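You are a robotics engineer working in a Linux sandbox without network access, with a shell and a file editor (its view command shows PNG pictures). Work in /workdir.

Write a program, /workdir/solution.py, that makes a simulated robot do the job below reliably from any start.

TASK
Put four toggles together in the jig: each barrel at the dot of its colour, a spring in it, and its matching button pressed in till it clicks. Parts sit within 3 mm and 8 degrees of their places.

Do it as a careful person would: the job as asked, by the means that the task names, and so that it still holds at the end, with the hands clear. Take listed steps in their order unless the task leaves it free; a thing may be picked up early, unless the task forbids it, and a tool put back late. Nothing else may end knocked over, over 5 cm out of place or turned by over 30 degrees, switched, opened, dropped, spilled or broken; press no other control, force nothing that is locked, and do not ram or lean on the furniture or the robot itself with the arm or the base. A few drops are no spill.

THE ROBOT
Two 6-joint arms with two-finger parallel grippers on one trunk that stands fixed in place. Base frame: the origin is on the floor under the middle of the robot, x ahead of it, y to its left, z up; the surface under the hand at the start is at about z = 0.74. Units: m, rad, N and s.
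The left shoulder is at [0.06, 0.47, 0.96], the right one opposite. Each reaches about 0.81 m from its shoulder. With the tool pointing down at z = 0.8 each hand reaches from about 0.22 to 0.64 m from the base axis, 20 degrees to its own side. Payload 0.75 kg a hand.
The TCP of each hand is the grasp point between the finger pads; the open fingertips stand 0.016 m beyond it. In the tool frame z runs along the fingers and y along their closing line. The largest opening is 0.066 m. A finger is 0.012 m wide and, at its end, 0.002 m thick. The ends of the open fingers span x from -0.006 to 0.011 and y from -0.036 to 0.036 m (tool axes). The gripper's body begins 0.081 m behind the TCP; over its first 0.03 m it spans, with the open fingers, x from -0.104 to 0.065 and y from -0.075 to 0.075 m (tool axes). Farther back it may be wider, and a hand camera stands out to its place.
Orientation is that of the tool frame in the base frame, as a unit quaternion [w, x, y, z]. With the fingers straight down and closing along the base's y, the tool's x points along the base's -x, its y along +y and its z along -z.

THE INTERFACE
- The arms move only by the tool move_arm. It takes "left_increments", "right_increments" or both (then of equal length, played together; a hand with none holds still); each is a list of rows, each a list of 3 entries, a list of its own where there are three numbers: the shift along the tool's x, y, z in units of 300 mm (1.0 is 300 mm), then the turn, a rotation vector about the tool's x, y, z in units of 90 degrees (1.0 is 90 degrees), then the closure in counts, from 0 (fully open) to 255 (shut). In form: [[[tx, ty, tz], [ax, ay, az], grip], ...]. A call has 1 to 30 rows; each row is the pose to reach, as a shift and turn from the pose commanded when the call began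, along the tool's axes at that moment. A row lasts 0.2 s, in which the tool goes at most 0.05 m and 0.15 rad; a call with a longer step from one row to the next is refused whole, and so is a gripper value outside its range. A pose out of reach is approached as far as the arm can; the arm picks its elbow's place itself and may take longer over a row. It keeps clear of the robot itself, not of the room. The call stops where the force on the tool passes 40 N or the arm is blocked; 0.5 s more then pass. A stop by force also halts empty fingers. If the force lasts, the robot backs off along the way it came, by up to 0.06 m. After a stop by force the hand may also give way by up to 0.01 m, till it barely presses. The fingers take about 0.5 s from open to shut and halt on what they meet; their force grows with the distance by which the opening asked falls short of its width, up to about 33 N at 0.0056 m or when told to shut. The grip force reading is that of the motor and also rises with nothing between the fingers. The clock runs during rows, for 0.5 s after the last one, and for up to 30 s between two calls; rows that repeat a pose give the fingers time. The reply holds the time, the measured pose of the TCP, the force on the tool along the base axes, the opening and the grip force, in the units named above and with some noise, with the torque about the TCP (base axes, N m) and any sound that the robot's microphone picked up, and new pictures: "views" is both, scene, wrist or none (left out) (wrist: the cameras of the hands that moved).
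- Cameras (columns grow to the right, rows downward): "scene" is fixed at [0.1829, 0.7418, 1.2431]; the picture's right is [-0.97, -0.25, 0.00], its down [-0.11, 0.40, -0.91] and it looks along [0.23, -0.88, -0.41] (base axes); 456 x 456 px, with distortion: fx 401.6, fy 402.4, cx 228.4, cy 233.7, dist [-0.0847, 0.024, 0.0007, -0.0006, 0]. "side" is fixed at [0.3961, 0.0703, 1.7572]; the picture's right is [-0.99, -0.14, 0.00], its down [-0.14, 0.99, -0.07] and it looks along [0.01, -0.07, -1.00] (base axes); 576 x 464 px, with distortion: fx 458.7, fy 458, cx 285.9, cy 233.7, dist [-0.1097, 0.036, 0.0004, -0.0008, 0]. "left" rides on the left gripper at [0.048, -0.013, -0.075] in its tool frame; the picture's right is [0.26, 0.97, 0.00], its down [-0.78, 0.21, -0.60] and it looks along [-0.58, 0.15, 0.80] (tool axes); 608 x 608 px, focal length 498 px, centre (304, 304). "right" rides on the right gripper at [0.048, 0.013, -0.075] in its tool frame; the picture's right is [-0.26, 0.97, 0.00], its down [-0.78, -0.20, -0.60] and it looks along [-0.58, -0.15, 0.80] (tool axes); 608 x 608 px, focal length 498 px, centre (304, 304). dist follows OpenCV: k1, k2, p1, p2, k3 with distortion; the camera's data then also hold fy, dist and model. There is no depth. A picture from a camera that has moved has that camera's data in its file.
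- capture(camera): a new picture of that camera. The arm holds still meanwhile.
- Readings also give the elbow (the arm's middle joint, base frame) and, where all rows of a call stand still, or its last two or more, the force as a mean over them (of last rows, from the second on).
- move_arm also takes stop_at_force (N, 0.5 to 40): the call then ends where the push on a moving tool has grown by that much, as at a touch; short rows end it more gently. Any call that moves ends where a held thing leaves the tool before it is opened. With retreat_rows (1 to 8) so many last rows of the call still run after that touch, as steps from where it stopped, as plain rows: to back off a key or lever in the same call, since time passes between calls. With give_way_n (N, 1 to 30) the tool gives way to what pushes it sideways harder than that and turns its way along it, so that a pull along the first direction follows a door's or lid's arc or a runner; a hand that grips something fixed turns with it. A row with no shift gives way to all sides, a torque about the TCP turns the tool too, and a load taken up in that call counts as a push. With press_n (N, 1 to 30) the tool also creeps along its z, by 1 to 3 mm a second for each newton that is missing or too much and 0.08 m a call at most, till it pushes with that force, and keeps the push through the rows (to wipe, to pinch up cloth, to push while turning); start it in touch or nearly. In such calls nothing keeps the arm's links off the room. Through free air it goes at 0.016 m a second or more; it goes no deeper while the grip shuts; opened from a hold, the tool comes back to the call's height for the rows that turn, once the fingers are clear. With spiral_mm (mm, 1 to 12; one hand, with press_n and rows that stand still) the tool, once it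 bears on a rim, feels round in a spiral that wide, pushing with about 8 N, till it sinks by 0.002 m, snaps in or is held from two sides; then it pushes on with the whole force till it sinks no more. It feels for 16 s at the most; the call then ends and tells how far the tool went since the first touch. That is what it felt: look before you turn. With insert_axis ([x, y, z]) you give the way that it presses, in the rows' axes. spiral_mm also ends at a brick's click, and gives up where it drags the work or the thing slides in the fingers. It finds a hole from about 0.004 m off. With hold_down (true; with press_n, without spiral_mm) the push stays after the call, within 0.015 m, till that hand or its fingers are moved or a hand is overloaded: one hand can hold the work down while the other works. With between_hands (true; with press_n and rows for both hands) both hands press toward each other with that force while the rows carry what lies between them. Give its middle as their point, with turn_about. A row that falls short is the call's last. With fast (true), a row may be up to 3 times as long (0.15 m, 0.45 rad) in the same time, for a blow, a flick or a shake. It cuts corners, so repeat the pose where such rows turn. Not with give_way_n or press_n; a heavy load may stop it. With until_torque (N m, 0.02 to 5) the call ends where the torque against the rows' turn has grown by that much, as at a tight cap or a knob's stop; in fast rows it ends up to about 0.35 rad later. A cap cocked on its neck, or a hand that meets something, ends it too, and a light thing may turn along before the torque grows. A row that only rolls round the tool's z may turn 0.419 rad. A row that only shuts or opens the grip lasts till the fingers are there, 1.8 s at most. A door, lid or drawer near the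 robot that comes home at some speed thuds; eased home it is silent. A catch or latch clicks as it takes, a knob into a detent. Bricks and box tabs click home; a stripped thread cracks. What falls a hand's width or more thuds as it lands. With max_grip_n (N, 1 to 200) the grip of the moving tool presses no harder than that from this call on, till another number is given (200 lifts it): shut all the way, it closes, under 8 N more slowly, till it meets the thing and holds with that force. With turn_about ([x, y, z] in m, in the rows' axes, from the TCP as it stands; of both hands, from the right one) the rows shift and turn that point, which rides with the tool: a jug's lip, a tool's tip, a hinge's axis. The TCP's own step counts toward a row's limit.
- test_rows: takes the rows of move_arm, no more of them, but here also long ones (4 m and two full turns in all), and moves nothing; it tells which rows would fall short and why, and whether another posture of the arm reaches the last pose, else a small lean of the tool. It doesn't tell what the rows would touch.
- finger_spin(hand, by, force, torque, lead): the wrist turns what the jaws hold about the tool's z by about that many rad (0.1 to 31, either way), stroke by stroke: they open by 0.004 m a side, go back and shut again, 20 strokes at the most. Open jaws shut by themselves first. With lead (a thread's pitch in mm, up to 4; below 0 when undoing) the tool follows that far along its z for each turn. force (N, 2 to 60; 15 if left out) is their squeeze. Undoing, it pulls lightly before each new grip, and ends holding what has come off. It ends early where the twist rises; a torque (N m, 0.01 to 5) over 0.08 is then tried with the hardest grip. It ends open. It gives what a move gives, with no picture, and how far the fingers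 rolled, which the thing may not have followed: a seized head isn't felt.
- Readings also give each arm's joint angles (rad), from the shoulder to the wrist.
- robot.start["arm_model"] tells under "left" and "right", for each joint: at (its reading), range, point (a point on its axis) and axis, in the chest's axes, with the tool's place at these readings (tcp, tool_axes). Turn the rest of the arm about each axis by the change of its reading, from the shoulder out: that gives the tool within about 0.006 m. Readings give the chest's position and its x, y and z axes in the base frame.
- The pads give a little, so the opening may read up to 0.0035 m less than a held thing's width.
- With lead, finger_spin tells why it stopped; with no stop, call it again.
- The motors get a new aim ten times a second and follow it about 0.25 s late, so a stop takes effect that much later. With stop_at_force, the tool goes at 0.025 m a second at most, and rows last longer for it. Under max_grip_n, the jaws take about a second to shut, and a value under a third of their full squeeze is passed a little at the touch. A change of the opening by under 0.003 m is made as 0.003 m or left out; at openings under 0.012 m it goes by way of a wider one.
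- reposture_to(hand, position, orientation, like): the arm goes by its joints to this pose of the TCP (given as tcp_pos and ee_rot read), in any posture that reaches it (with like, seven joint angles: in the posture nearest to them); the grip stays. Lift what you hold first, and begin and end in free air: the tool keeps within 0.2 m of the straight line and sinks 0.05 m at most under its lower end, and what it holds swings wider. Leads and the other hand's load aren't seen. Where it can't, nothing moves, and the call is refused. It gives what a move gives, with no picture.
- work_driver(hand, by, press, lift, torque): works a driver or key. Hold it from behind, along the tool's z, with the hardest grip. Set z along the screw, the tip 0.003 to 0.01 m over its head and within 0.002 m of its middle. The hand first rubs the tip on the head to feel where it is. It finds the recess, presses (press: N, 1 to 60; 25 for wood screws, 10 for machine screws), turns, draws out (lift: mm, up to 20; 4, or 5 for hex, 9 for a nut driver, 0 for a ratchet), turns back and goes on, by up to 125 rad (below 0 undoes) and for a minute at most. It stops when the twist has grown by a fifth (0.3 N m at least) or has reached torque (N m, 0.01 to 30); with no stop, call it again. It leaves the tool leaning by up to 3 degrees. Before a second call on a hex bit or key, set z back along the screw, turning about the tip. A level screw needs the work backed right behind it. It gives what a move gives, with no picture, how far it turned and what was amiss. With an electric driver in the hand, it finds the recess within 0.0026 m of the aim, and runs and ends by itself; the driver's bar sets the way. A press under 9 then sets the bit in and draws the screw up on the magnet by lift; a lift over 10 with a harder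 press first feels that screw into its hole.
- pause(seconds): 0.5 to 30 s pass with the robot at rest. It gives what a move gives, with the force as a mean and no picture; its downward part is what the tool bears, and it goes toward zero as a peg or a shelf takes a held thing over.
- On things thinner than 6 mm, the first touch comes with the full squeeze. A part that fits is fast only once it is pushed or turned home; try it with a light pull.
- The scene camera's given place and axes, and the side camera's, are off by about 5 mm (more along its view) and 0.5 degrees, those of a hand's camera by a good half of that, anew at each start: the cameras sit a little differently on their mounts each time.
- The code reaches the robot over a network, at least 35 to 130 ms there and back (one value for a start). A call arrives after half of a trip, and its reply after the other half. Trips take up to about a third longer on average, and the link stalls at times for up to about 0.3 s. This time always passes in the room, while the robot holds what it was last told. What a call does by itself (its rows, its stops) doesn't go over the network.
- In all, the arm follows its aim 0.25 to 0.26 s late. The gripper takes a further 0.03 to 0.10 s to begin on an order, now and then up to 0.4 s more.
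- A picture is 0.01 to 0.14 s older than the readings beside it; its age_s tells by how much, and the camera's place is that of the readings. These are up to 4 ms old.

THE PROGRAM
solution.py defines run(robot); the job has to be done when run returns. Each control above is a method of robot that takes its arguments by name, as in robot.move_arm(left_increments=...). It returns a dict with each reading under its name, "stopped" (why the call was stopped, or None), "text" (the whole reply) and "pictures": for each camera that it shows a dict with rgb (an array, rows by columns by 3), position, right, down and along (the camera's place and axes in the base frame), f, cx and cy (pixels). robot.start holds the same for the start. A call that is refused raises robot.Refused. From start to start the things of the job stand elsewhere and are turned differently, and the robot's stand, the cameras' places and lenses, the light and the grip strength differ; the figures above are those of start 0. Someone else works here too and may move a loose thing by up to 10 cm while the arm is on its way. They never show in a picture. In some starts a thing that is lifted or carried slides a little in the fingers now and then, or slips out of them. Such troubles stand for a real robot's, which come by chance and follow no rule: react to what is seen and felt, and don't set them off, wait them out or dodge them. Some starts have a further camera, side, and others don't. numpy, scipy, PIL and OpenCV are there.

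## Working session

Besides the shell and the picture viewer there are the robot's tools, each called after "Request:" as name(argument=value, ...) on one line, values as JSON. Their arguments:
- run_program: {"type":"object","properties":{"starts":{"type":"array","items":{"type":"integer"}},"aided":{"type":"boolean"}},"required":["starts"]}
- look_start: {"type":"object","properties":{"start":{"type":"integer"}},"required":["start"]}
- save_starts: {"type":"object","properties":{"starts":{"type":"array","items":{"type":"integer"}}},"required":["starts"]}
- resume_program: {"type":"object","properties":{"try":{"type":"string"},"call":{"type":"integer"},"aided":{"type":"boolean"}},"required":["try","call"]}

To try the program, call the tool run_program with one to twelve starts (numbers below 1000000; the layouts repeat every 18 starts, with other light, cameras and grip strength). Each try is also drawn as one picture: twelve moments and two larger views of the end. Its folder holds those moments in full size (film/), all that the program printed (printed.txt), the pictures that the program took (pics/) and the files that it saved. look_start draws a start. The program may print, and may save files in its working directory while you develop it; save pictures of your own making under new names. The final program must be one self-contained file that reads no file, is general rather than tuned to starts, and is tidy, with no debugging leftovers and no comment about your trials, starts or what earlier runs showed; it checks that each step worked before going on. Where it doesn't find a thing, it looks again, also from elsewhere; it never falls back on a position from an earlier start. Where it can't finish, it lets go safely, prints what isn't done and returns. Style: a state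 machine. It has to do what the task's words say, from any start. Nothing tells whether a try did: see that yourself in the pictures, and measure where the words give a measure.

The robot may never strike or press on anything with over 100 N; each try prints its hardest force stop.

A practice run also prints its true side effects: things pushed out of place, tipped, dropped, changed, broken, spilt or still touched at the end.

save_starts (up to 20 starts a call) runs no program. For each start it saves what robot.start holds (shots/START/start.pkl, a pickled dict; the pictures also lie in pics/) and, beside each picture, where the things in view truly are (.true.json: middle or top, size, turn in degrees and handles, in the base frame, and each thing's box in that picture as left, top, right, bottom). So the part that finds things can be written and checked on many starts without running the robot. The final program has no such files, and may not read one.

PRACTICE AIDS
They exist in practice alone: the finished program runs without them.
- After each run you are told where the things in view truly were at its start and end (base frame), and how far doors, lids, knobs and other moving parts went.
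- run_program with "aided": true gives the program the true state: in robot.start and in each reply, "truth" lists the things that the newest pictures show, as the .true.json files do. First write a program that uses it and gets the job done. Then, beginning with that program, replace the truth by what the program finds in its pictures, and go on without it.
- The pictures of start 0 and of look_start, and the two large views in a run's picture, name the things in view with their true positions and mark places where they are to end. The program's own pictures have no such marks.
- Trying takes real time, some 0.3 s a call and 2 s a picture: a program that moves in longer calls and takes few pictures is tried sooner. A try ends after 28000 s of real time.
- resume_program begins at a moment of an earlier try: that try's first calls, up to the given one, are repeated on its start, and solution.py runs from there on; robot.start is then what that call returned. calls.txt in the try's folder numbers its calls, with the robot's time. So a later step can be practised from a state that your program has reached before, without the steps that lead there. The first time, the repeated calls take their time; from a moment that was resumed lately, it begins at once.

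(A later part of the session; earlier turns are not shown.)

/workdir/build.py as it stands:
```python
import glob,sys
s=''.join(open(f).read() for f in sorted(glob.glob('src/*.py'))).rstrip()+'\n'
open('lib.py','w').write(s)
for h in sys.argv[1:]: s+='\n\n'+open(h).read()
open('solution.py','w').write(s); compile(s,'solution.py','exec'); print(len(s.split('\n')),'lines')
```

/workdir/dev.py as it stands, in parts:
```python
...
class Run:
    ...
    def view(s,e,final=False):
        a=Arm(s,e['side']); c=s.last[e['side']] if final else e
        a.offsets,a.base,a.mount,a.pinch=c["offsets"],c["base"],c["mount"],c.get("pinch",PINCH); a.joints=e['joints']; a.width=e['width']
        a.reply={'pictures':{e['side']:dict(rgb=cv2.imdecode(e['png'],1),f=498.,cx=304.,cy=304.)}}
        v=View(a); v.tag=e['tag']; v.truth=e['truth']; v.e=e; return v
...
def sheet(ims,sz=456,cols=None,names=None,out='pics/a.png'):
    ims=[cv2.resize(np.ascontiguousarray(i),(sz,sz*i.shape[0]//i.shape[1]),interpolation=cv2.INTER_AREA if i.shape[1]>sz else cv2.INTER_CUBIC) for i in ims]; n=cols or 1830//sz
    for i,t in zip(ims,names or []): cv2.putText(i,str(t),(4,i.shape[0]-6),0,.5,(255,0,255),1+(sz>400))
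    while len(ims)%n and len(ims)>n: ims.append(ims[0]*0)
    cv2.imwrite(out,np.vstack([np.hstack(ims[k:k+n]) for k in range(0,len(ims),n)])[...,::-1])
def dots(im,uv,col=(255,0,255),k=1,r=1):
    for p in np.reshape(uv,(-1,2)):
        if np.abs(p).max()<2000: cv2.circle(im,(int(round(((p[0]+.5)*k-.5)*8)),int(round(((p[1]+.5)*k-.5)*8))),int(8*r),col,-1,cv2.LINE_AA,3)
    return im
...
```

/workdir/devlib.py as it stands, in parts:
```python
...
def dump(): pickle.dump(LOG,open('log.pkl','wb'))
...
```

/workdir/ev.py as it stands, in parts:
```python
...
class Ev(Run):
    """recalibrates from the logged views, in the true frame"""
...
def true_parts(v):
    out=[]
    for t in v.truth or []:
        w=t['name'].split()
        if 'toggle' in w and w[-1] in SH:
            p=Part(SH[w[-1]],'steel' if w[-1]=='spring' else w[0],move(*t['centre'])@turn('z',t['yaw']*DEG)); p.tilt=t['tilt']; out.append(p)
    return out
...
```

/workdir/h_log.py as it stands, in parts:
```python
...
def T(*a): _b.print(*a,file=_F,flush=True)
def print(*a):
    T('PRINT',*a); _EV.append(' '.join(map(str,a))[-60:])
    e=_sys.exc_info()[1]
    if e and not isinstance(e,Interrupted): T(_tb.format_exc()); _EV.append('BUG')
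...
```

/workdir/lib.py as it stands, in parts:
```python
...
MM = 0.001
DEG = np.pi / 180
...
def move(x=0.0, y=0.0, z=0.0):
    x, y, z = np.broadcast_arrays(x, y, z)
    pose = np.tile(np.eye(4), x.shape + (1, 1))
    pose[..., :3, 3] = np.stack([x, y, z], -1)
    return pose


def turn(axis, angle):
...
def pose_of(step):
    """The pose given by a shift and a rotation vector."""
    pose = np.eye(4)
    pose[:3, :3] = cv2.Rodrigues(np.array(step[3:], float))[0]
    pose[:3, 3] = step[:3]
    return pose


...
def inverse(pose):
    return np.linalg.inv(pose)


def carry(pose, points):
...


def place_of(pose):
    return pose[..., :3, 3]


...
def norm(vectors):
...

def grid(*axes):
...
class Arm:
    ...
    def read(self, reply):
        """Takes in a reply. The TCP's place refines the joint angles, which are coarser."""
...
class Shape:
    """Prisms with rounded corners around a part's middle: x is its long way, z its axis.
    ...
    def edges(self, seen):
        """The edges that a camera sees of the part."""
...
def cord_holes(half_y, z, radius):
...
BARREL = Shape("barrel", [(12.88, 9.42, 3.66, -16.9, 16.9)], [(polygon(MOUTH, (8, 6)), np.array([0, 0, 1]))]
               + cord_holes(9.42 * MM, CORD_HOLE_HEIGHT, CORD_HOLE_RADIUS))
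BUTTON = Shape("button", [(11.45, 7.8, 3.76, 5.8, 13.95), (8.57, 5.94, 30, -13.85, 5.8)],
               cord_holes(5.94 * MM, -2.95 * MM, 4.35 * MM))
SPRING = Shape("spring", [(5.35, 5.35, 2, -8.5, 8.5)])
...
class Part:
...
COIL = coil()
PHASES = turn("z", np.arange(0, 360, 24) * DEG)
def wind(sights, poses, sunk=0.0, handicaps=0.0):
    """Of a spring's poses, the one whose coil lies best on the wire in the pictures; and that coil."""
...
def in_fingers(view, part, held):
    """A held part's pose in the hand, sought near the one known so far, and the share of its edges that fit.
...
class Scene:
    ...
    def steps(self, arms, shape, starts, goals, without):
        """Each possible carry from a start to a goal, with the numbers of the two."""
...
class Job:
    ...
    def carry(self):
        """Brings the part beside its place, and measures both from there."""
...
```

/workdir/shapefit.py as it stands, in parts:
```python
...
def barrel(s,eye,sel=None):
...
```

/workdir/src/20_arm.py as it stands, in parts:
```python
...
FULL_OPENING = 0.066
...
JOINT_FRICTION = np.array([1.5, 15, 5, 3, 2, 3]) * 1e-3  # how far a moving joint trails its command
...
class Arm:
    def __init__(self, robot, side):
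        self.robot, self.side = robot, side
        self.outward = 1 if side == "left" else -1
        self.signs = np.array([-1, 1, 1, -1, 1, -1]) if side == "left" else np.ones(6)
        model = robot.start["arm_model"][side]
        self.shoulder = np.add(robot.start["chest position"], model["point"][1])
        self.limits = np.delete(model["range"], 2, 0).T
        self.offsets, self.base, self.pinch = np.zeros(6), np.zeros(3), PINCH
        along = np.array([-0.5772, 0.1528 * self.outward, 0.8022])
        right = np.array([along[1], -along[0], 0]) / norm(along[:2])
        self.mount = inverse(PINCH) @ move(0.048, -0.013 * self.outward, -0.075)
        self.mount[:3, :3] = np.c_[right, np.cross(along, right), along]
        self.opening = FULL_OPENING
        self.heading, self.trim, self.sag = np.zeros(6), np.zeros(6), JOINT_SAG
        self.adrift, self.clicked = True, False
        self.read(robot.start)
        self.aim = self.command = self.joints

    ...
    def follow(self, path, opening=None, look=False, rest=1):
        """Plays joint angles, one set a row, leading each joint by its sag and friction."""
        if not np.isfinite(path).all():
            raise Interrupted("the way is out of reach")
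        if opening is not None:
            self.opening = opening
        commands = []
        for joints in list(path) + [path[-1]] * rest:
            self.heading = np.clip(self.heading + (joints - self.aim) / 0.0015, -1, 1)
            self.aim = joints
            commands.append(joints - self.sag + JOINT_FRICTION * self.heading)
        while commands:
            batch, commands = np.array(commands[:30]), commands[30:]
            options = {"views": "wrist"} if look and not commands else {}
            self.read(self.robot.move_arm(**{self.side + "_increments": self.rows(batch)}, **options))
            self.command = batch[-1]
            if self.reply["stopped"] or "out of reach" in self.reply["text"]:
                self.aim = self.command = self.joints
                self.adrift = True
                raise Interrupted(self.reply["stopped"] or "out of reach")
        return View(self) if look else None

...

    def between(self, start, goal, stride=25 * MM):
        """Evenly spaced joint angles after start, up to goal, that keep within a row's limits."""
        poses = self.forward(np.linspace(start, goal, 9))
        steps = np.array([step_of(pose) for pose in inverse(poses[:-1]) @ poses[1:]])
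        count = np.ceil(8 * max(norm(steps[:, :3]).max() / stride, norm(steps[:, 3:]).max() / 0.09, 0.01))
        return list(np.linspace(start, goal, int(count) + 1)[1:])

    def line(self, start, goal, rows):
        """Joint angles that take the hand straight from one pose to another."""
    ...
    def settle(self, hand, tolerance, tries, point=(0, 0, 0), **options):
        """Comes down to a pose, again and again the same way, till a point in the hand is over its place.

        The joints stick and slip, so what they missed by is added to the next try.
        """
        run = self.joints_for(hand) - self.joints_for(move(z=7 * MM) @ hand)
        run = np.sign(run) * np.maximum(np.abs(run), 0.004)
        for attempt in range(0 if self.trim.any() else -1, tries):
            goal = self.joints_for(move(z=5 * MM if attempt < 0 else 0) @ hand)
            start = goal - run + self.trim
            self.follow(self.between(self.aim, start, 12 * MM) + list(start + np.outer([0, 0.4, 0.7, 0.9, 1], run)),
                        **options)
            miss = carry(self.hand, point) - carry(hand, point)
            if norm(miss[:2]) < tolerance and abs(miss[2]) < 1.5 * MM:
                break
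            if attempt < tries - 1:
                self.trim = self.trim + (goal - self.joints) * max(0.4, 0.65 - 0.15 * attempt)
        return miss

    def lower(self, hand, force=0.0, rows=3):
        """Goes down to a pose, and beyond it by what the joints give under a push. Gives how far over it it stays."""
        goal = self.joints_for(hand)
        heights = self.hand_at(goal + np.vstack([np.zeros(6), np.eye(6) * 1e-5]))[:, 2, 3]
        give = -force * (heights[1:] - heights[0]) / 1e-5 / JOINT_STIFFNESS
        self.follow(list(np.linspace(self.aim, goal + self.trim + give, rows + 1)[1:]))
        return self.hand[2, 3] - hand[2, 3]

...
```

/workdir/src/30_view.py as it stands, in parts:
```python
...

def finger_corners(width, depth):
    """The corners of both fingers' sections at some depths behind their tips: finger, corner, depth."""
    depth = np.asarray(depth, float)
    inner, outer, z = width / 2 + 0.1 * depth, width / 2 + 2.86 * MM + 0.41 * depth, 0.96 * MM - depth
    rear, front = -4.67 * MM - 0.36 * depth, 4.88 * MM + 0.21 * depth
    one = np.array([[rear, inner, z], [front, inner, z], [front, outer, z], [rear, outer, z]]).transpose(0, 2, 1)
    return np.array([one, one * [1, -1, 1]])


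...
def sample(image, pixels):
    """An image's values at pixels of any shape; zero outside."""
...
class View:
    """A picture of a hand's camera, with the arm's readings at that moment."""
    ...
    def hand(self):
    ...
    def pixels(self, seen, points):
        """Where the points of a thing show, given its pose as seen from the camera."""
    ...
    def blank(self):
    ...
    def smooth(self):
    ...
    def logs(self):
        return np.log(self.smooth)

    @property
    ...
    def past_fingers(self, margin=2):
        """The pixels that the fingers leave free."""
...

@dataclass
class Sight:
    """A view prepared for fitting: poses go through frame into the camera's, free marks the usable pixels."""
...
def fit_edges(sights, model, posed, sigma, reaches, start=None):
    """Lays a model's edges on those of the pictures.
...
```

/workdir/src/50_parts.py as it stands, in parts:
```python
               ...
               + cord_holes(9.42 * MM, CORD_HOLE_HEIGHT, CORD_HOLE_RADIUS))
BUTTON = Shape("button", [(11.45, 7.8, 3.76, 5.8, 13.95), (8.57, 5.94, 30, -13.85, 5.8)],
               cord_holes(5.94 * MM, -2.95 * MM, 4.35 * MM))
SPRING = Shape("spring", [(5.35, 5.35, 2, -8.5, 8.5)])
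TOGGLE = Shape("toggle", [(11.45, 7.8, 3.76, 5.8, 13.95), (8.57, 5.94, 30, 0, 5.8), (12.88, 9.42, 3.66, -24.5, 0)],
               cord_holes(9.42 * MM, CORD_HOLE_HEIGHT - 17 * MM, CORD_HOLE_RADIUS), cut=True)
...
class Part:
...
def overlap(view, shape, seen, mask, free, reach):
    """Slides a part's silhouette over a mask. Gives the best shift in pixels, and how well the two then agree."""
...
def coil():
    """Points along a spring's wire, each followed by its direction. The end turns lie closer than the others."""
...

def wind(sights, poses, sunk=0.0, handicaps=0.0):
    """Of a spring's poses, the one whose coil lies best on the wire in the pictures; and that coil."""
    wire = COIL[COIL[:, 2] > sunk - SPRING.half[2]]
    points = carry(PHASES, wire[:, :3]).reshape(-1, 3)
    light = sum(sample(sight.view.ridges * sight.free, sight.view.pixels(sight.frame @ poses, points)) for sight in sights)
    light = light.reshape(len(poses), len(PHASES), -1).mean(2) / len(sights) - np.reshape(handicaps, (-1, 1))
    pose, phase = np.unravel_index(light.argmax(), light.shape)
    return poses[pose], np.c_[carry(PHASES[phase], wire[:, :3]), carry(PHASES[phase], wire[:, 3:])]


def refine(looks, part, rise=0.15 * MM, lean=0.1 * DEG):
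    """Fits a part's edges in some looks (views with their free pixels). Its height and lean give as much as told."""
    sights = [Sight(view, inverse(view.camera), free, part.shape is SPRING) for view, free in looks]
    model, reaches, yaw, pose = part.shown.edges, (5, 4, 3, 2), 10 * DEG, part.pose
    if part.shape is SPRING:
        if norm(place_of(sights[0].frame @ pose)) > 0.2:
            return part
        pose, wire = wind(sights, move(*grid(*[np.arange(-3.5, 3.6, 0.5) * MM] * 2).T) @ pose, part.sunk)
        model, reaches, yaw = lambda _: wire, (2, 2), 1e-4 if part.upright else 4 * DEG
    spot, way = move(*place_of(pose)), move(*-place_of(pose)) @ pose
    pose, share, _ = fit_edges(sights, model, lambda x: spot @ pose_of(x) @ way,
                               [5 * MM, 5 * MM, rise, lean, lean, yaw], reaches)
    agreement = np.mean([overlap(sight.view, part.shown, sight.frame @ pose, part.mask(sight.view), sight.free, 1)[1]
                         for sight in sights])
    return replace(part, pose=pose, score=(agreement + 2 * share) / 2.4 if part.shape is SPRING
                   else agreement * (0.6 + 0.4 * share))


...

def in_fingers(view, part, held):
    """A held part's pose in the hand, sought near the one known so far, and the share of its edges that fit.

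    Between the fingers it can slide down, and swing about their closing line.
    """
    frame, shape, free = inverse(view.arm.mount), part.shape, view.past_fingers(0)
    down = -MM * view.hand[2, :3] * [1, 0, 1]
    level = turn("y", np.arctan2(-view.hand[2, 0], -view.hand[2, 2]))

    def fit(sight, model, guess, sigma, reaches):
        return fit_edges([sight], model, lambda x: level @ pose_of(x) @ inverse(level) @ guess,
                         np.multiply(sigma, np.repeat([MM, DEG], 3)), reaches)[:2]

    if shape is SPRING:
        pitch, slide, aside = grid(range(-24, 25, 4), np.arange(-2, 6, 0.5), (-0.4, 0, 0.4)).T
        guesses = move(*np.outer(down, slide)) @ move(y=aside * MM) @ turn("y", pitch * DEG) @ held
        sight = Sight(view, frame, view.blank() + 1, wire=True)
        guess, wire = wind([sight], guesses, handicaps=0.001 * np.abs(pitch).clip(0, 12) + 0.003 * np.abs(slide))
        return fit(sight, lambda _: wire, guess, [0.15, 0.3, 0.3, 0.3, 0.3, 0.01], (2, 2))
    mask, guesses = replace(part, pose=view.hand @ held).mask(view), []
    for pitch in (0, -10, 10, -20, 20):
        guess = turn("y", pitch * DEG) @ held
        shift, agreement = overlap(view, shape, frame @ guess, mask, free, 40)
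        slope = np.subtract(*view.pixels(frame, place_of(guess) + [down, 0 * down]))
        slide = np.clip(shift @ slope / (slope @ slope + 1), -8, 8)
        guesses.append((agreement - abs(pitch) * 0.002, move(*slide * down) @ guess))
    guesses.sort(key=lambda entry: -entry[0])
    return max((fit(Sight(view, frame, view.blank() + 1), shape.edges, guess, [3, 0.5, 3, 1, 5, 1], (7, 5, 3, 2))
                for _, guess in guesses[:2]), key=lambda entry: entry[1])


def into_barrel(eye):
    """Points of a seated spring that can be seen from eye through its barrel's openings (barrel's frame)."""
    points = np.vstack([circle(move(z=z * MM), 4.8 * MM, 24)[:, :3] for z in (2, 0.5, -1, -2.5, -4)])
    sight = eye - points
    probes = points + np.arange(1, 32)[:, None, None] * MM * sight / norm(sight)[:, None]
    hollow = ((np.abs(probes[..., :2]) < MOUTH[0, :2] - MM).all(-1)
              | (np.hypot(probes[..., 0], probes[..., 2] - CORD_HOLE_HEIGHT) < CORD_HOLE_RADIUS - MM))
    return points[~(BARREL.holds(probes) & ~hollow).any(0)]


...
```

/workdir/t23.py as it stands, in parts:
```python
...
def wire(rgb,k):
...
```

```bash
cd /workdir
cat > t45.py <<'E'
from ev import *
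out=pickle.load(open('held.pkl','rb')) if glob.glob('held.pkl') else []
for name in sys.argv[1:]:
    try: r=Ev(name)
    except IndexError: print('skip',name); continue
    last=None; n=0
    for k,e in enumerate(r.log):
        if e['held'] is None: last=None; continue
        if last is None: last=e['held']
        if e['png'] is None: continue
        v=r.view(e); v.arm=r.arms[v.arm.side]; sh,mat=e['part'][:2]
        P=[p for p in true_parts(v) if p.shape.name==sh and p.material==mat]
        if not P: continue
        p=min(P,key=lambda p:norm(p.place-place_of(v.hand)))
        out.append(dict(name=name,tag=e['tag'],png=e['png'],side=e['side'],mount=v.arm.mount,width=e['width'],hand=v.hand,first=last,held=e['held'],shape=sh,mat=mat,true=carry(inverse(v.hand),p.place),tilt=p.tilt)); n+=1
    print(name,n,flush=True); del r; gc.collect()
pickle.dump(out,open('held.pkl','wb'))
E
rm -f held.pkl; timeout 550 python3 t45.py 012_start{0,1,2,3,5} 015_start{1,3,6,9,10,15}
cat > hd.py <<'E'
from dev import *
SH={'barrel':BARREL,'button':BUTTON,'spring':SPRING}
H=pickle.load(open('held.pkl','rb'))
class A: pass
def hview(h):
    a=A(); a.side='x'; a.joints=None; a.width=h['width']; a.mount=h['mount']; a.hand_at=lambda j:h['hand']; a.tint=np.zeros(3,'f4')
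    a.reply={'pictures':{'x':dict(rgb=cv2.imdecode(h['png'],1),f=498.,cx=304.,cy=304.)}}
    return View(a),Part(SH[h['shape']],h['mat'],np.eye(4))
def crop(v,held,pts,sz=300,half=110):
    seen=inverse(v.arm.mount)@held; c=v.pixels(seen,np.zeros(3)).round()
    im=cv2.resize(cv2.getRectSubPix(v.rgb,(2*half,2*half),tuple(map(float,c-.5))),(sz,sz),interpolation=2)
    return dots(im,v.pixels(seen,pts)-c+half,(255,0,255),sz/half/2)
E
cat > t46.py <<'E'
from hd import *
ims=[];names=[]
S=[h for h in H if h['shape']=='spring']
for h in S[::9][:12]:
    v,p=hview(h); held,s=in_fingers(v,p,h['first']); sight=Sight(v,inverse(v.arm.mount),v.blank()+1,True); _,wire=wind([sight],held[None])
    ims.append(crop(v,held,wire[:,:3],300,60)); names.append('%.2f %s'%(s,((place_of(held)-h['true'])*1e3).round(1)))
for h in [h for h in H if h['shape']=='button'][::19][:6]:
    v,p=hview(h); held,s=in_fingers(v,p,h['first']); ims.append(crop(v,held,BUTTON.edges(inverse(v.arm.mount)@held)[:,:3],300,95)); names.append('%.2f %s'%(s,((place_of(held)-h['true'])*1e3).round(1)))
sheet(ims,300,6,names)
E
timeout 100 python3 t46.py
```

```text
012_start0 33
012_start1 19
012_start2 35
012_start3 22
012_start5 42
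015_start1 34
015_start3 29
015_start6 31
015_start9 26
015_start10 40
skip 015_start15
```

View /workdir/pics/a.png

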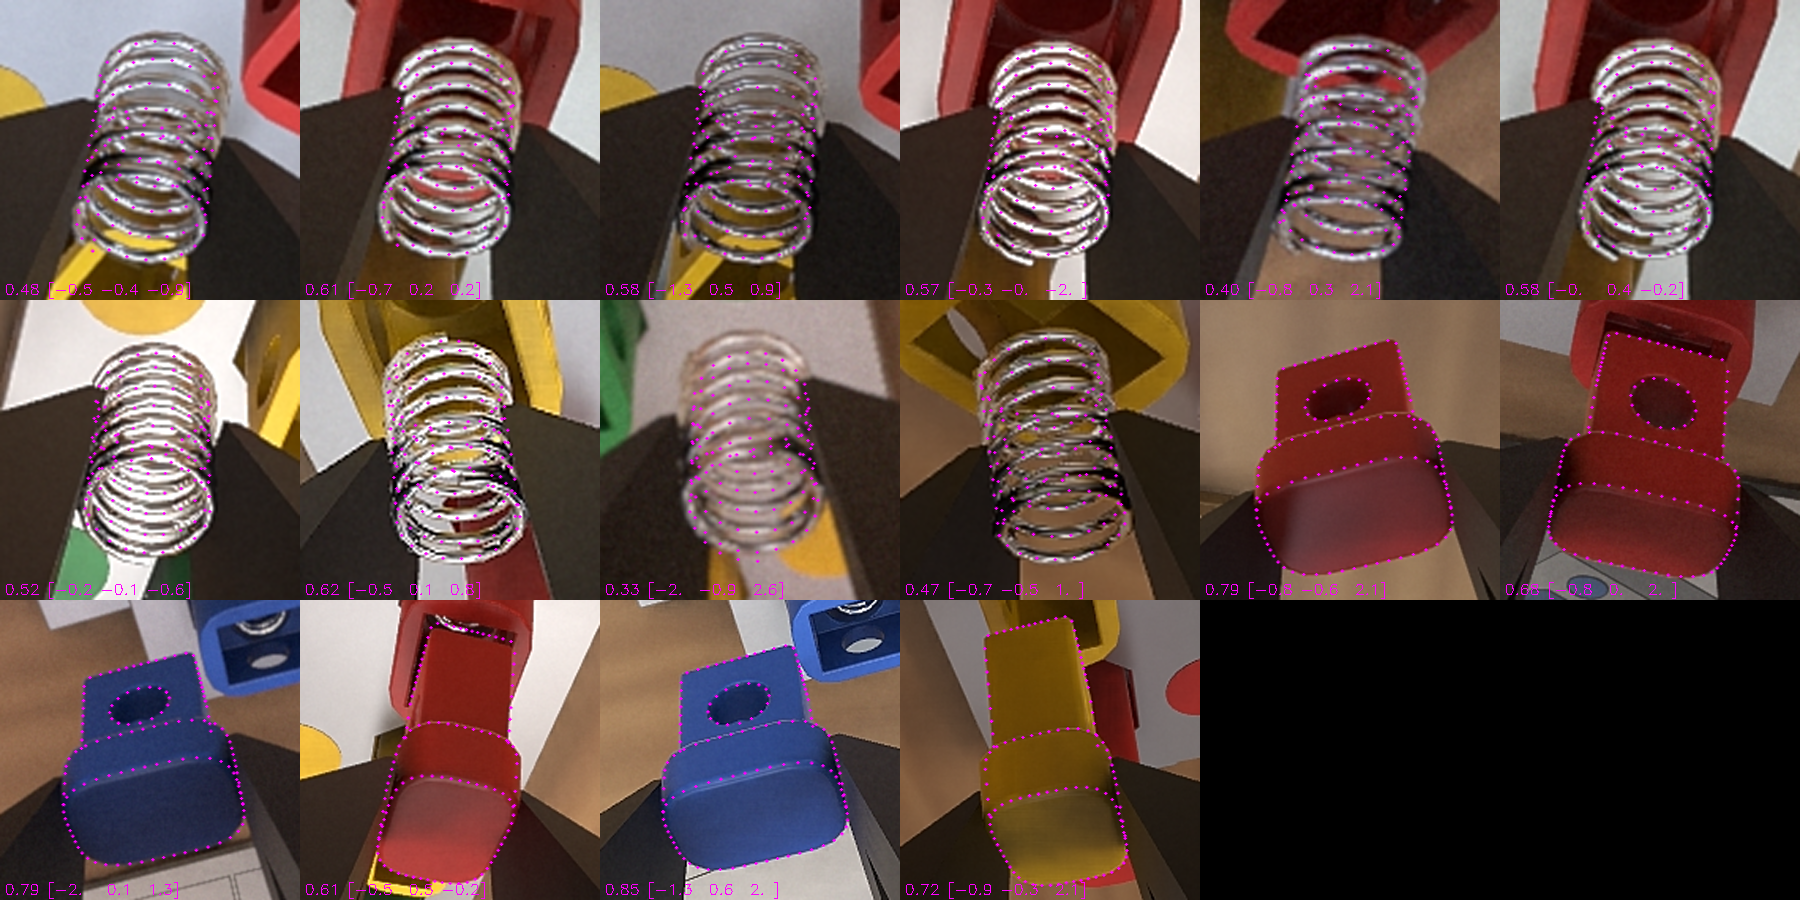

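```bash
cd /workdir && cat > t47.py <<'E'
from hd import *
import time
rng=np.random.default_rng(0)
def ridges(v,kind):
    if kind=='old': return v.ridges
    g=np.log(v.smooth.min(2)+12)
    if kind=='dog':
        d=cv2.GaussianBlur(g,(0,0),.8)-cv2.GaussianBlur(g,(0,0),3); return d.clip(-.2,.2)
def light(v,R,poses,wire):
    pts=carry(PHASES,wire).reshape(-1,3); fr=inverse(v.arm.mount)
    return np.concatenate([sample(R,v.pixels(fr@P,pts)).reshape(len(P),len(PHASES),-1).mean(2) for P in np.array_split(poses,len(poses)//300+1)])
def spring(v,held,kind,hc):
    R=ridges(v,kind); away=(place_of(held)-place_of(v.arm.mount))*[1,0,1]; away/=norm(away); across=np.cross([0,1,0],away)
    a,b,p=grid(np.arange(-7,7.1,.5),np.arange(-7.5,7.6,1.5),range(-20,21,4)).T
    mk=lambda a,b,p:move(*(np.outer(across,a)+np.outer(away,b))*MM)@turn('y',p*DEG)@held
    pen=lambda a,b,p:hc*(np.minimum(np.hypot(a,b),3)+.3*np.minimum(np.abs(p),8))
    L=light(v,R,mk(a,b,p),COIL[::2,:3]).max(1)-pen(a,b,p)
    top=np.c_[a,b,p][np.argsort(-L)[:6]]
    a,b,p=(top[:,None]+grid((-.25,0,.25),(-.6,0,.6),(-2,0,2))).reshape(-1,3).T
    P=mk(a,b,p); L=light(v,R,P,COIL[:,:3]).max(1)-pen(a,b,p); return P[L.argmax()],L.max()
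S=[h for h in H if h['shape']=='spring']
for kind,hc in eval(sys.argv[1]):
  for off in(0,1):
    E=[];t=time.time()
    for h in S[off::2] if off else S:
        v,p=hview(h); prior=h['first']
        if off: an=rng.uniform(0,7); prior=move(5*MM*np.cos(an),0,5*MM*np.sin(an))@prior
        P,l=spring(v,prior,kind,hc); e=place_of(P)-h['true']; ax=h['first'][:3,2]; side=np.cross([0,1,0],ax)
        tilt=np.degrees(np.arccos(abs((h['hand']@P)[2,2]))); E.append((e@side*1e3,e@ax*1e3,tilt-h['tilt'],l))
    E=np.array(E); print(kind,hc,off,'side',np.percentile(E[:,0],[0,5,50,95,100]).round(1),'ax',np.percentile(E[:,1],[0,5,50,95,100]).round(1),'tilt',np.percentile(E[:,2],[0,5,50,95,100]).round(0),'L',np.percentile(E[:,3],[0,50]).round(3),'%.2fs'%((time.time()-t)/len(E)),flush=True)
E
timeout 570 python3 t47.py "[('old',.002),('dog',.002),('old',0)]"
```

```text
old 0.002 0 side [-0.7 -0.4  0.4  1.4  2.8] ax [-2.9 -1.   0.2  1.4  2.1] tilt [-4. -3.  0.  2.  9.] L [0.07 0.13] 0.25s
old 0.002 1 side [-1.1 -0.7  0.1  0.9  1. ] ax [-1.6 -1.2  0.5  1.5  2. ] tilt [-3. -3.  0.  2. 11.] L [0.092 0.137] 0.26s
dog 0.002 0 side [-0.8 -0.4  0.3  1.5  3. ] ax [-1.4 -0.8  0.5  1.7  9.3] tilt [-4. -3.  0.  2.  7.] L [0.025 0.08 ] 0.24s
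dog 0.002 1 side [-0.9 -0.6  0.   0.6  1.3] ax [-0.8 -0.7  0.5  1.4  2.2] tilt [-3. -2.  0.  2.  2.] L [0.062 0.092] 0.21s
old 0 0 side [-1.  -0.6  0.2  1.5  3.8] ax [-1.7 -0.8  0.3  1.4  2.1] tilt [-4. -3.  0.  3.  9.] L [0.076 0.134] 0.28s
old 0 1 side [-0.7 -0.7 -0.   0.9  1.4] ax [-2.  -0.8  0.3  1.6  2.1] tilt [-3. -2.  0.  8. 11.] L [0.098 0.144] 0.30s
```

```bash
cd /workdir
cat > t48.py <<'E'
import sys; sys.argv=['x','[]']
exec(open('t47.py').read())
ims=[];names=[];R=[]
for h in S:
    v,p=hview(h); P,l=spring(v,h['first'],'old',.002); e=place_of(P)-h['true']; ax=h['first'][:3,2]; side=np.cross([0,1,0],ax)
    tilt=np.degrees(np.arccos(abs((h['hand']@P)[2,2])))
    if abs(e@side)>1.4e-3 or abs(tilt-h['tilt'])>3.9 or abs(e@ax)>2.2e-3:
        _,wire=wind([Sight(v,inverse(v.arm.mount),v.blank()+1,True)],P[None]); ims.append(crop(v,P,wire[:,:3],300,60)); names.append('%s %s s%.1f a%.1f t%.0f/%.0f'%(h['name'][2:3]+h['name'][9:],h['tag'][:5],e@side*1e3,e@ax*1e3,tilt,h['tilt']))
sheet(ims[:12],300,6,names)
E
timeout 200 python3 t48.py
cat > t49.py <<'E'
from hd import *
B=[h for h in H if h['shape']=='button' and h['tilt']<4][::2]
D=[]
for h in B:
    v,p=hview(h); P,s=in_fingers(v,p,h['first']); away=place_of(P)-place_of(v.arm.mount); away/=norm(away)
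    D.append((v,P,away,(h['true']-place_of(P))@away,h['width']))
print(len(D),'depth err wide',np.mean([d[3] for d in D if d[4]>.02])*1e3,'narrow',np.mean([d[3] for d in D if d[4]<.02])*1e3)
def mk(q): return Shape("button", [(q[0],q[1],q[2],q[3],q[4]), (q[5],q[6],30,q[7],q[3])],cord_holes(q[6]*MM,q[8]*MM,q[9]*MM))
def score(q):
    sh=mk(q); E=[];Sx=[]
    for v,P,away,d,w in D:
        Q,s,_=fit_edges([Sight(v,inverse(v.arm.mount),v.blank()+1)],sh.edges,lambda x:pose_of(x)@P,[3*MM,.5*MM,3*MM,DEG,5*DEG,DEG],(3,2))
        E.append(((place_of(Q)-place_of(P))@away-d)*1e3); Sx.append(s)
    return np.mean(E),np.std(E),np.mean(Sx)
q0=np.array([11.45,7.8,3.76,5.8,13.95,8.57,5.94,-13.85,-2.95,4.35]); print(np.round(score(q0),3))
for i,dq in((0,-.25),(1,-.2),(3,.3),(4,-.3),(4,-.6),(5,-.2),(6,-.2),(7,.3),(8,.3),(8,-.3),(9,-.2)):
    q=q0.copy(); q[i]+=dq; print(i,dq,np.round(score(q),3),flush=True)
E
timeout 350 python3 t49.py
```

```text
49 depth err wide -2.3544287888477786 narrow -1.3568317463452046
[2.177 0.77  0.741]
0 -0.25 [1.773 0.78  0.723]
1 -0.2 [1.793 0.847 0.74 ]
3 0.3 [2.081 0.781 0.744]
4 -0.3 [1.533 0.776 0.742]
4 -0.6 [0.965 0.835 0.694]
5 -0.2 [2.04  0.78  0.723]
6 -0.2 [1.911 0.772 0.731]
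7 0.3 [1.954 0.752 0.743]
8 0.3 [2.142 0.765 0.721]
8 -0.3 [2.219 0.778 0.739]
9 -0.2 [2.186 0.775 0.727]
```

View /workdir/pics/a.png

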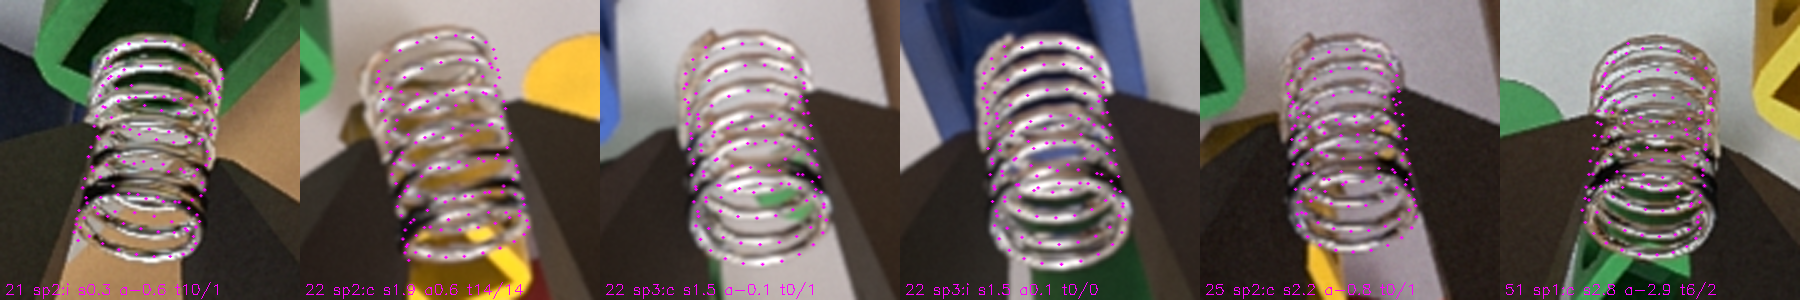

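```bash
cd /workdir && cat > t50.py <<'E'
from hd import *
def prep(name,step):
    D=[]
    for h in [h for h in H if h['shape']==name and h['tilt']<4][::step]:
        v,p=hview(h); P,s=in_fingers(v,p,h['first']); away=place_of(P)-place_of(v.arm.mount); away/=norm(away)
        d=(h['true']-place_of(P))@away; D.append((v,move(*away*d)@P,away,d,h['width'],v.smooth))
    w=np.array([d[4] for d in D]); e=np.array([d[3] for d in D])*1e3; print(name,len(D),'true-est depth wide %.2f narrow %.2f sd %.2f'%(e[w>.02].mean(),e[w<.02].mean(),e.std()))
    return D
prep('barrel',3)
D=prep('button',3)
class V2(View): smooth=None
for d in D: d[0].__class__=V2; d[0].smooth=d[5]
def mk(q): return Shape("button", [(q[0],q[1],q[2],q[3],q[4]), (q[5],q[6],30,q[7],q[3])],cord_holes(q[6]*MM,q[8]*MM,q[9]*MM))
def score(q,free=False):
    sh=mk(q); E=[];Sx=[]
    for v,P,away,*_ in D:
        ac=np.cross([0,1,0],away)
        Q,s,_=fit_edges([Sight(v,inverse(v.arm.mount),v.blank()+1)],sh.edges,lambda x:move(*(ac*x[0]+away*x[2]),)@pose_of(x*[0,1,0,1,1,1])@P,[3*MM,.5*MM,3*MM if free else .02*MM,DEG,5*DEG,DEG],(3,2))
        E.append((place_of(Q)-place_of(P))@away*1e3); Sx.append(s)
    return (np.mean(Sx),np.mean(E),np.std(E)) if free else np.mean(Sx)
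q=np.array([11.3,7.7,3.76,5.8,13.6,8.45,5.9,-13.7,-2.95,4.3]); best=score(q)
for step in(.2,.1):
    for i in range(10):
        for sg in(-1,1):
            while True:
                r=q.copy(); r[i]+=sg*step; s=score(r)
                if s>best+.001: q,best=r,s
                else: break
    print(q,best,score(q,True),flush=True)
E
timeout 550 python3 t50.py
```

```text
barrel 39 true-est depth wide -0.15 narrow -0.10 sd 0.45
button 33 true-est depth wide -2.28 narrow -1.46 sd 0.83
[ 11.1    7.5    3.96   5.6   13.6    8.45   5.9  -13.7   -3.15   4.3 ] 0.747206470155532 (np.float64(0.7588788535765064), np.float64(-0.15754870137347443), np.float64(0.5623534926733825))
[ 11.1    7.5    3.96   5.7   13.6    8.45   5.9  -13.8   -3.15   4.4 ] 0.7550300774554911 (np.float64(0.7627694526646445), np.float64(-0.08400871166291186), np.float64(0.5833479922960461))
```

```bash
cd /workdir && cat > t51.py <<'E'
import glob,re,sys,numpy as np,collections
np.set_printoptions(precision=1,suppress=True,linewidth=200)
S=collections.defaultdict(list); ST=collections.defaultdict(list); CL=[]; SC=collections.defaultdict(list)
for f in sorted(sum((glob.glob(f'runs/{p}*/trace.txt') for p in sys.argv[1:]),[])):
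    tag='';cur=[];snap=False
    for l in open(f):
        if re.match(r'\w+\d:',l): tag=l.split()[0]; cur=[]
        m=re.match(r'\s+lower F(\d+) miss \[(.*?)\] force \[(.*?)\]',l)
        if 'snap' in l: snap=True
        if m and snap: CL.append(int(m[1])); snap=False
        if m and m[1]=='0':
            cur.append(np.array(m[2].split(),float))
            if len(cur)==3:
                x=(cur[0][2],cur[2][2],cur[2][2]-cur[0][2],np.hypot(*cur[2][:2])); S[tag[:2]].append(x)
                if x[1]>3 or x[2]>2.6: print(f[5:-10],tag,np.array(x))
        m=re.match(r'\s+settle \[(.*?)\]',l)
        if m: cur=[]; d=np.array(m[1].split(),float); ST[tag.split(':')[1]].append((np.hypot(*d[:2]),abs(d[2])))
        m=re.match(r'\s+locate \w+ ?(\w*) \[.* s(\d\.\d+) \|',l)
        if m: SC[tag[:2]+tag[3:]+' '+m[1]].append(float(m[2]))
        m=re.match(r'\s+steel_share (\S+)',l)
        if m: SC['steel'].append(float(m[1]))
for k,v in S.items(): print(k,len(v),'lag2,lag8,diff,lateral pct 50/95/100',np.percentile(v,[50,95,100],axis=0).T.tolist().__repr__()[:0],np.percentile(v,[50,95,100],axis=0).T.ravel())
for k,v in ST.items(): print('settle',k,len(v),np.percentile(v,[50,95,99],axis=0).T.ravel())
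print('click at',collections.Counter(CL))
np.set_printoptions(precision=2)
for k,v in SC.items(): print(k,len(v),np.sort(v)[:5],np.median(v))
E
python3 t51.py 012 015
```

```text
012_start0 ba1:insert [2.8 3.2 0.4 1.4]
012_start0 ba2:insert [0.2 3.3 3.1 0.8]
012_start0 ba3:insert [1.  6.9 5.9 1.8]
012_start0 bu1:insert [0.7 6.1 5.4 3. ]
012_start0 bu1:insert [1.5 6.4 4.9 2.3]
012_start1 ba3:insert [0.9 4.2 3.3 1.3]
012_start2 bu0:insert [0.2 5.8 5.6 2.9]
012_start2 bu0:insert [0.8 5.9 5.1 2.5]
012_start3 ba1:insert [1.  6.6 5.6 1.2]
012_start3 ba2:insert [2.3 7.2 4.9 2.3]
012_start4 ba0:insert [3.5 6.6 3.1 2.1]
012_start4 bu0:insert [-0.   5.8  5.8  1.8]
012_start4 bu1:insert [2.3 6.1 3.8 3. ]
012_start5 ba0:insert [3.2 6.7 3.5 2.1]
012_start5 ba1:insert [1.5 7.4 5.9 1.9]
012_start5 sp0:insert [-2.3  0.4  2.7  0.6]
015_start1 ba0:insert [1.7 6.7 5.  1.4]
015_start1 bu0:insert [-0.2  5.6  5.8  3. ]
015_start1 bu1:insert [1.7 5.9 4.2 2.6]
015_start1 bu2:insert [0.4 3.2 2.8 1.7]
015_start1 bu3:insert [0.1 5.9 5.8 3.2]
015_start10 ba0:insert [-1.8  1.9  3.7  0.9]
015_start10 ba2:insert [1.6 7.3 5.7 1.1]
015_start10 sp2:insert [0.4 4.  3.6 3.8]
015_start10 sp3:insert [1.7 7.1 5.4 3.6]
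015_start10 bu1:insert [1.2 6.2 5.  3.1]
015_start10 bu1:insert [2.7 6.  3.3 2.7]
015_start10 bu1:insert [1.3 5.5 4.2 2.9]
015_start3 ba2:insert [1.5 7.2 5.7 2.2]
015_start3 ba3:insert [2.  3.2 1.2 1.2]
015_start6 bu1:insert [0.4 5.  4.6 3.4]
015_start9 sp3:insert [0.4 5.7 5.3 1. ]
ba 56 lag2,lag8,diff,lateral pct 50/95/100  [0.5 2.8 3.5 1.1 7.2 7.4 0.8 5.7 5.9 0.8 2.1 2.3]
sp 50 lag2,lag8,diff,lateral pct 50/95/100  [0.4 1.8 2.5 0.2 3.4 7.1 0.5 3.2 5.4 0.9 1.8 3.8]
bu 52 lag2,lag8,diff,lateral pct 50/95/100  [0.6 2.1 2.7 1.1 6.1 6.4 0.7 5.7 5.8 1.4 3.2 6.4]
settle grasp 161 [0.6 1.2 1.8 0.6 1.4 2.5]
settle insert 194 [0.5 2.  2.6 0.7 2.7 3.4]
settle set_down 15 [1.4 2.3 2.3 0.6 2.7 2.8]
click at Counter({10: 37, 16: 1})
ba:reach barrel 57 [0.   0.   0.76 0.86 0.87] 0.93
ba:grasp barrel 61 [0.   0.7  0.8  0.82 0.83] 0.89
ba:verify barrel 48 [0.85 0.85 0.86 0.86 0.86] 0.91
sp:reach  48 [0.76 0.76 0.79 0.8  0.82] 0.905
sp:grasp  50 [0.71 0.72 0.75 0.76 0.82] 0.91
sp:carry barrel 48 [0.84 0.85 0.88 0.88 0.88] 0.91
sp:verify barrel 48 [0.64 0.85 0.86 0.86 0.86] 0.9
steel 48 [0.22 0.22 0.22 0.24 0.24] 0.45
bu:reach button 52 [0.43 0.55 0.57 0.58 0.75] 0.815
bu:grasp button 50 [0.72 0.73 0.74 0.74 0.75] 0.805
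bu:carry barrel 40 [0.72 0.84 0.86 0.86 0.86] 0.895
bu:verify toggle 38 [0.8  0.82 0.82 0.83 0.84] 0.85
bu:inspect toggle 36 [0.78 0.81 0.81 0.82 0.83] 0.845
```

```bash
cd /workdir && python3 - <<'E'
def sub(f,*pairs):
    s=open(f).read()
    for a,b in zip(pairs[::2],pairs[1::2]):
        assert s.count(a)==1,(f,a,s.count(a)); s=s.replace(a,b)
    open(f,'w').write(s)
def cut(f,a,b,new):
    s=open(f).read(); i=s.index(a); j=s.index(b,i); open(f,'w').write(s[:i]+new+s[j:])
open('ed.py','w').write('''def sub(f,*pairs):
    s=open(f).read()
    for a,b in zip(pairs[::2],pairs[1::2]):
        assert s.count(a)==1,(f,a,s.count(a)); s=s.replace(a,b)
    open(f,'w').write(s)
def cut(f,a,b,new):
    s=open(f).read(); i=s.index(a); j=s.index(b,i); open(f,'w').write(s[:i]+new+s[j:])
''')
sub('src/20_arm.py',
'''        commands = []
        for joints in list(path)''','''        commands = [self.command]
        for joints in list(path)''',
'''            commands.append(joints - self.sag + JOINT_FRICTION * self.heading)
        while commands:
''','''            commands += self.between(commands[-1], joints - self.sag + JOINT_FRICTION * self.heading, 45 * MM, 0.14)
        del commands[0]
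        while commands:
''',
'''    def between(self, start, goal, stride=25 * MM):
        """Evenly spaced joint angles after start, up to goal, that keep within a row's limits."""''',
'''    def between(self, start, goal, stride=25 * MM, swing=0.09):
        """Evenly spaced joint angles after start, up to goal, so that no row shifts or turns the hand by more."""''',
'norm(steps[:, 3:]).max() / 0.09, 0.01))','norm(steps[:, 3:]).max() / swing, 0.01))',
'''                self.trim = self.trim + (goal - self.joints) * max(0.4, 0.65 - 0.15 * attempt)
''','''                gain = max(0.4, 0.65 - 0.15 * attempt)
                self.trim = np.clip(self.trim + (goal - self.joints) * gain, -0.025, 0.025)
''',
'''Gives how far over it it stays."""''','''Gives the miss."""''',
'return self.hand[2, 3] - hand[2, 3]','return place_of(self.hand) - place_of(hand)',
'''        self.opening = FULL_OPENING
''','''        self.opening = FULL_OPENING
        self.tint = np.zeros(3, np.float32)  # the camera's colour cast, as logarithms
''')
sub('src/30_view.py',
'return np.log(self.smooth)\n','return np.log(self.smooth) - self.arm.tint * (self.smooth.max(2, keepdims=True) < 250)\n',
'''@dataclass
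class Sight:''','''def tint_of(views):
    """How the colour of the wooden table in some views departs from WOOD."""
    logs = np.log(np.vstack([view.rgb[::8, ::8].reshape(-1, 3) for view in views]).astype(np.float32) + 4)
    departs = logs - logs[:, 1:2] - WOOD
    wooden = departs[(np.abs(departs) < 0.2).all(1) & (logs[:, 1] > np.log(60))]
    return np.median(wooden, 0) if len(wooden) else np.zeros(3, np.float32)


@dataclass
class Sight:''',
'''def finger_corners(''','''WOOD = np.float32([0.3, 0, -0.3])  # the logarithms of the table's colour, less that of its green


def finger_corners(''')
sub('src/50_parts.py',
'''BUTTON = Shape("button", [(11.45, 7.8, 3.76, 5.8, 13.95), (8.57, 5.94, 30, -13.85, 5.8)],
               cord_holes(5.94 * MM, -2.95 * MM, 4.35 * MM))''','''BUTTON_HEAD = (11.1, 7.5, 3.96, 5.7, 13.6)
BUTTON = Shape("button", [BUTTON_HEAD, (8.45, 5.9, 30, -13.8, 5.7)], cord_holes(5.9 * MM, -3.15 * MM, 4.4 * MM))''',
'[(11.45, 7.8, 3.76, 5.8, 13.95), (8.57, 5.94, 30, 0, 5.8), (12.88','[BUTTON_HEAD, (8.45, 5.9, 30, 0, 5.7), (12.88')
cut('src/50_parts.py','def wind(','def refine(','''def light_on(sights, poses, wire):
    """For each pose of a spring and each phase of its coil, how much wire the pictures show along it."""
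    points = carry(PHASES, wire[:, :3]).reshape(-1, 3)
    light = 0
    for sight in sights:
        ridges = sight.view.ridges * sight.free
        light += np.vstack([sample(ridges, sight.view.pixels(sight.frame @ batch, points))
                            .reshape(len(batch), len(PHASES), -1).mean(2)
                            for batch in np.array_split(poses, len(poses) // 300 + 1)])
    return light / len(sights)


def wind(sights, poses, sunk):
    """Of a spring's poses, the one whose coil lies best on the wire in the pictures; and that coil."""
    wire = COIL[COIL[:, 2] > sunk - SPRING.half[2]]
    pose, phase = divmod(light_on(sights, poses, wire).argmax(), len(PHASES))
    return poses[pose], np.c_[carry(PHASES[phase], wire[:, :3]), carry(PHASES[phase], wire[:, 3:])]


''')
cut('src/50_parts.py','def in_fingers(','def into_barrel(','''def in_fingers(view, part, held):
    """A held part's pose in the hand, sought near the one known so far; None if it isn't seen there.

    Between the pads it can slide any way, and swing about their closing line.
    """
    sight, shape = Sight(view, inverse(view.arm.mount), view.blank() + 1), part.shape
    away = (place_of(held) - place_of(view.arm.mount)) * [1, 0, 1]
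    away /= norm(away)
    across = np.cross([0, 1, 0], away)

    def slid(slides):
        """Poses for slides across and along the line of sight (mm), each with a swing (degrees)."""
        sideways, deeper, swing = np.transpose(slides)
        return move(*(np.outer(across, sideways) + np.outer(away, deeper)) * MM) @ turn("y", swing * DEG) @ held

    def merits(slides, wire):
        doubt = np.minimum(norm(slides[:, :2]), 3) + 0.3 * np.minimum(np.abs(slides[:, 2]), 8)
        return light_on([sight], slid(slides), wire).max(1) - 0.002 * doubt

    if shape is SPRING:
        slides = grid(np.arange(-7, 7.1, 0.5), np.arange(-7.5, 7.6, 1.5), range(-20, 21, 4))
        slides = slides[np.argsort(-merits(slides, COIL[::2]))[:6]]
        slides = (slides[:, None] + grid((-0.25, 0, 0.25), (-0.6, 0, 0.6), (-2, 0, 2))).reshape(-1, 3)
        fine = merits(slides, COIL)
        return slid(slides)[fine.argmax()] if fine.max() > 0.055 else None
    mask, free, guesses = replace(part, pose=view.hand @ held).mask(view), view.past_fingers(0), []
    slides = grid([0], (0, -6, 6), (0, -10, 10, -20, 20))
    for slide, guess in zip(slides, slid(slides)):
        shift, agreement = overlap(view, shape, sight.frame @ guess, mask, free, 45)
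        slope = np.subtract(*view.pixels(sight.frame, place_of(guess) + [across * MM, 0 * across]))
        guesses.append((agreement - 0.002 * norm(slide), move(*across * MM * (shift @ slope) / (slope @ slope)) @ guess))
    fits = [fit_edges([sight], shape.edges, lambda x, guess=guess: pose_of(x) @ guess,
                      [3 * MM, 0.5 * MM, 3 * MM, DEG, 5 * DEG, DEG], (7, 5, 3, 2))
            for guess in [held] + [guess for _, guess in sorted(guesses, key=lambda entry: -entry[0])[:3]]]
    pose, share, _ = max(fits, key=lambda fit: fit[1])
    return pose if share > 0.45 else None


def rim_share(view, free, barrel):
    """How much of a barrel's top face a view shows in the barrel's own colour."""
    rim = BARREL.rims[0][1] * [0.87, 0.85, 1]
    pixels = view.pixels(inverse(view.camera) @ barrel.pose, rim)
    shown = sample(free, pixels) > 0
    return (sample(view.mask(barrel.material), pixels)[shown] > 0).mean() if shown.any() else 0.0


''')
E
python3 build.py h_log.py && cat > t52.py <<'E'
from hd import *
import time
rng=np.random.default_rng(0)
for name,step in(('spring',3),('barrel',2),('button',2)):
  for off in(0,1):
    E=[];t=time.time();none=0
    for h in [h for h in H if h['shape']==name and h['tilt']<20][off::step]:
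        v,p=hview(h); prior=h['first']
        if off: an=rng.uniform(0,7); prior=move(6*MM*np.cos(an),0,6*MM*np.sin(an))@turn('y',rng.uniform(-12,12)*DEG)@prior
        P=in_fingers(v,p,prior)
        if P is None: none+=1; continue
        e=place_of(P)-h['true']; ax=h['first'][:3,2]; side=np.cross([0,1,0],ax)
        tilt=np.degrees(np.arccos(abs((h['hand']@P)[2,2]))); E.append((e@side*1e3,e@ax*1e3,tilt-h['tilt']))
    E=np.array(E); print(name,off,len(E),'none',none,'side',np.percentile(E[:,0],[0,5,50,95,100]).round(1),'ax',np.percentile(E[:,1],[0,5,50,95,100]).round(1),'tilt',np.percentile(E[:,2],[0,5,50,95,100]).round(0),'%.2fs'%((time.time()-t)/len(E)),flush=True)
E
timeout 500 python3 t52.py
```

```text
1793 lines
spring 0 30 none 0 side [-0.4 -0.2  0.3  1.2  1.5] ax [-1.3 -0.8  0.2  1.3  2.1] tilt [-4. -3. -0.  2.  2.] 0.31s
spring 1 30 none 0 side [-0.8 -0.7  0.   1.9  3.8] ax [-1.3 -1.1  0.4  1.2  1.5] tilt [-3. -2.  1.  6.  9.] 0.26s
barrel 0 59 none 0 side [-1.1 -0.2  0.3  0.9  1.2] ax [-1.1 -1.   0.1  0.7  1.4] tilt [-1. -1.  0.  0.  1.] 0.26s
barrel 1 58 none 0 side [-1.  -0.6  0.2  1.   1.8] ax [-1.6 -0.9 -0.1  0.9  1.3] tilt [-1. -1.  0.  1.  4.] 0.25s
button 0 52 none 0 side [-3.4 -0.7  0.3  1.3  1.9] ax [-1.1 -0.7  0.1  1.6  3.7] tilt [-3. -2.  1.  2.  2.] 0.27s
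button 1 52 none 0 side [-12.9  -2.1   0.3   1.    2.2] ax [-16.8  -0.7   0.1   1.8  10.2] tilt [-4. -2.  0.  6.  9.] 0.27s
```

```bash
cd /workdir && cat > t53.py <<'E'
from hd import *
rng=np.random.default_rng(0); ims=[];names=[];E=[]
for off in(0,1):
    for h in [h for h in H if h['shape']=='button' and h['tilt']<20]:
        v,p=hview(h); prior=h['first']
        if off: an=rng.uniform(0,7); prior=move(6*MM*np.cos(an),0,6*MM*np.sin(an))@turn('y',rng.uniform(-12,12)*DEG)@prior
        P=in_fingers(v,p,prior)
        if P is None: P=prior
        e=place_of(P)-h['true']; E.append(norm(e)*1e3)
        if norm(e)>2.6e-3:
            ims.append(crop(v,P,BUTTON.edges(inverse(v.arm.mount)@P)[:,:3],260,105)); names.append('%d %s %s %s'%(off,h['name'][2:3]+h['name'][9:],h['tag'][:5],(e*1e3).round(0)))
print(len(ims),np.percentile(E,[50,90,95,99,100]))
if ims: sheet(ims[:14],260,7,names)
E
timeout 300 python3 t53.py
```

```text
9 [ 0.9101  2.016   2.4735  6.019  15.4709]
```

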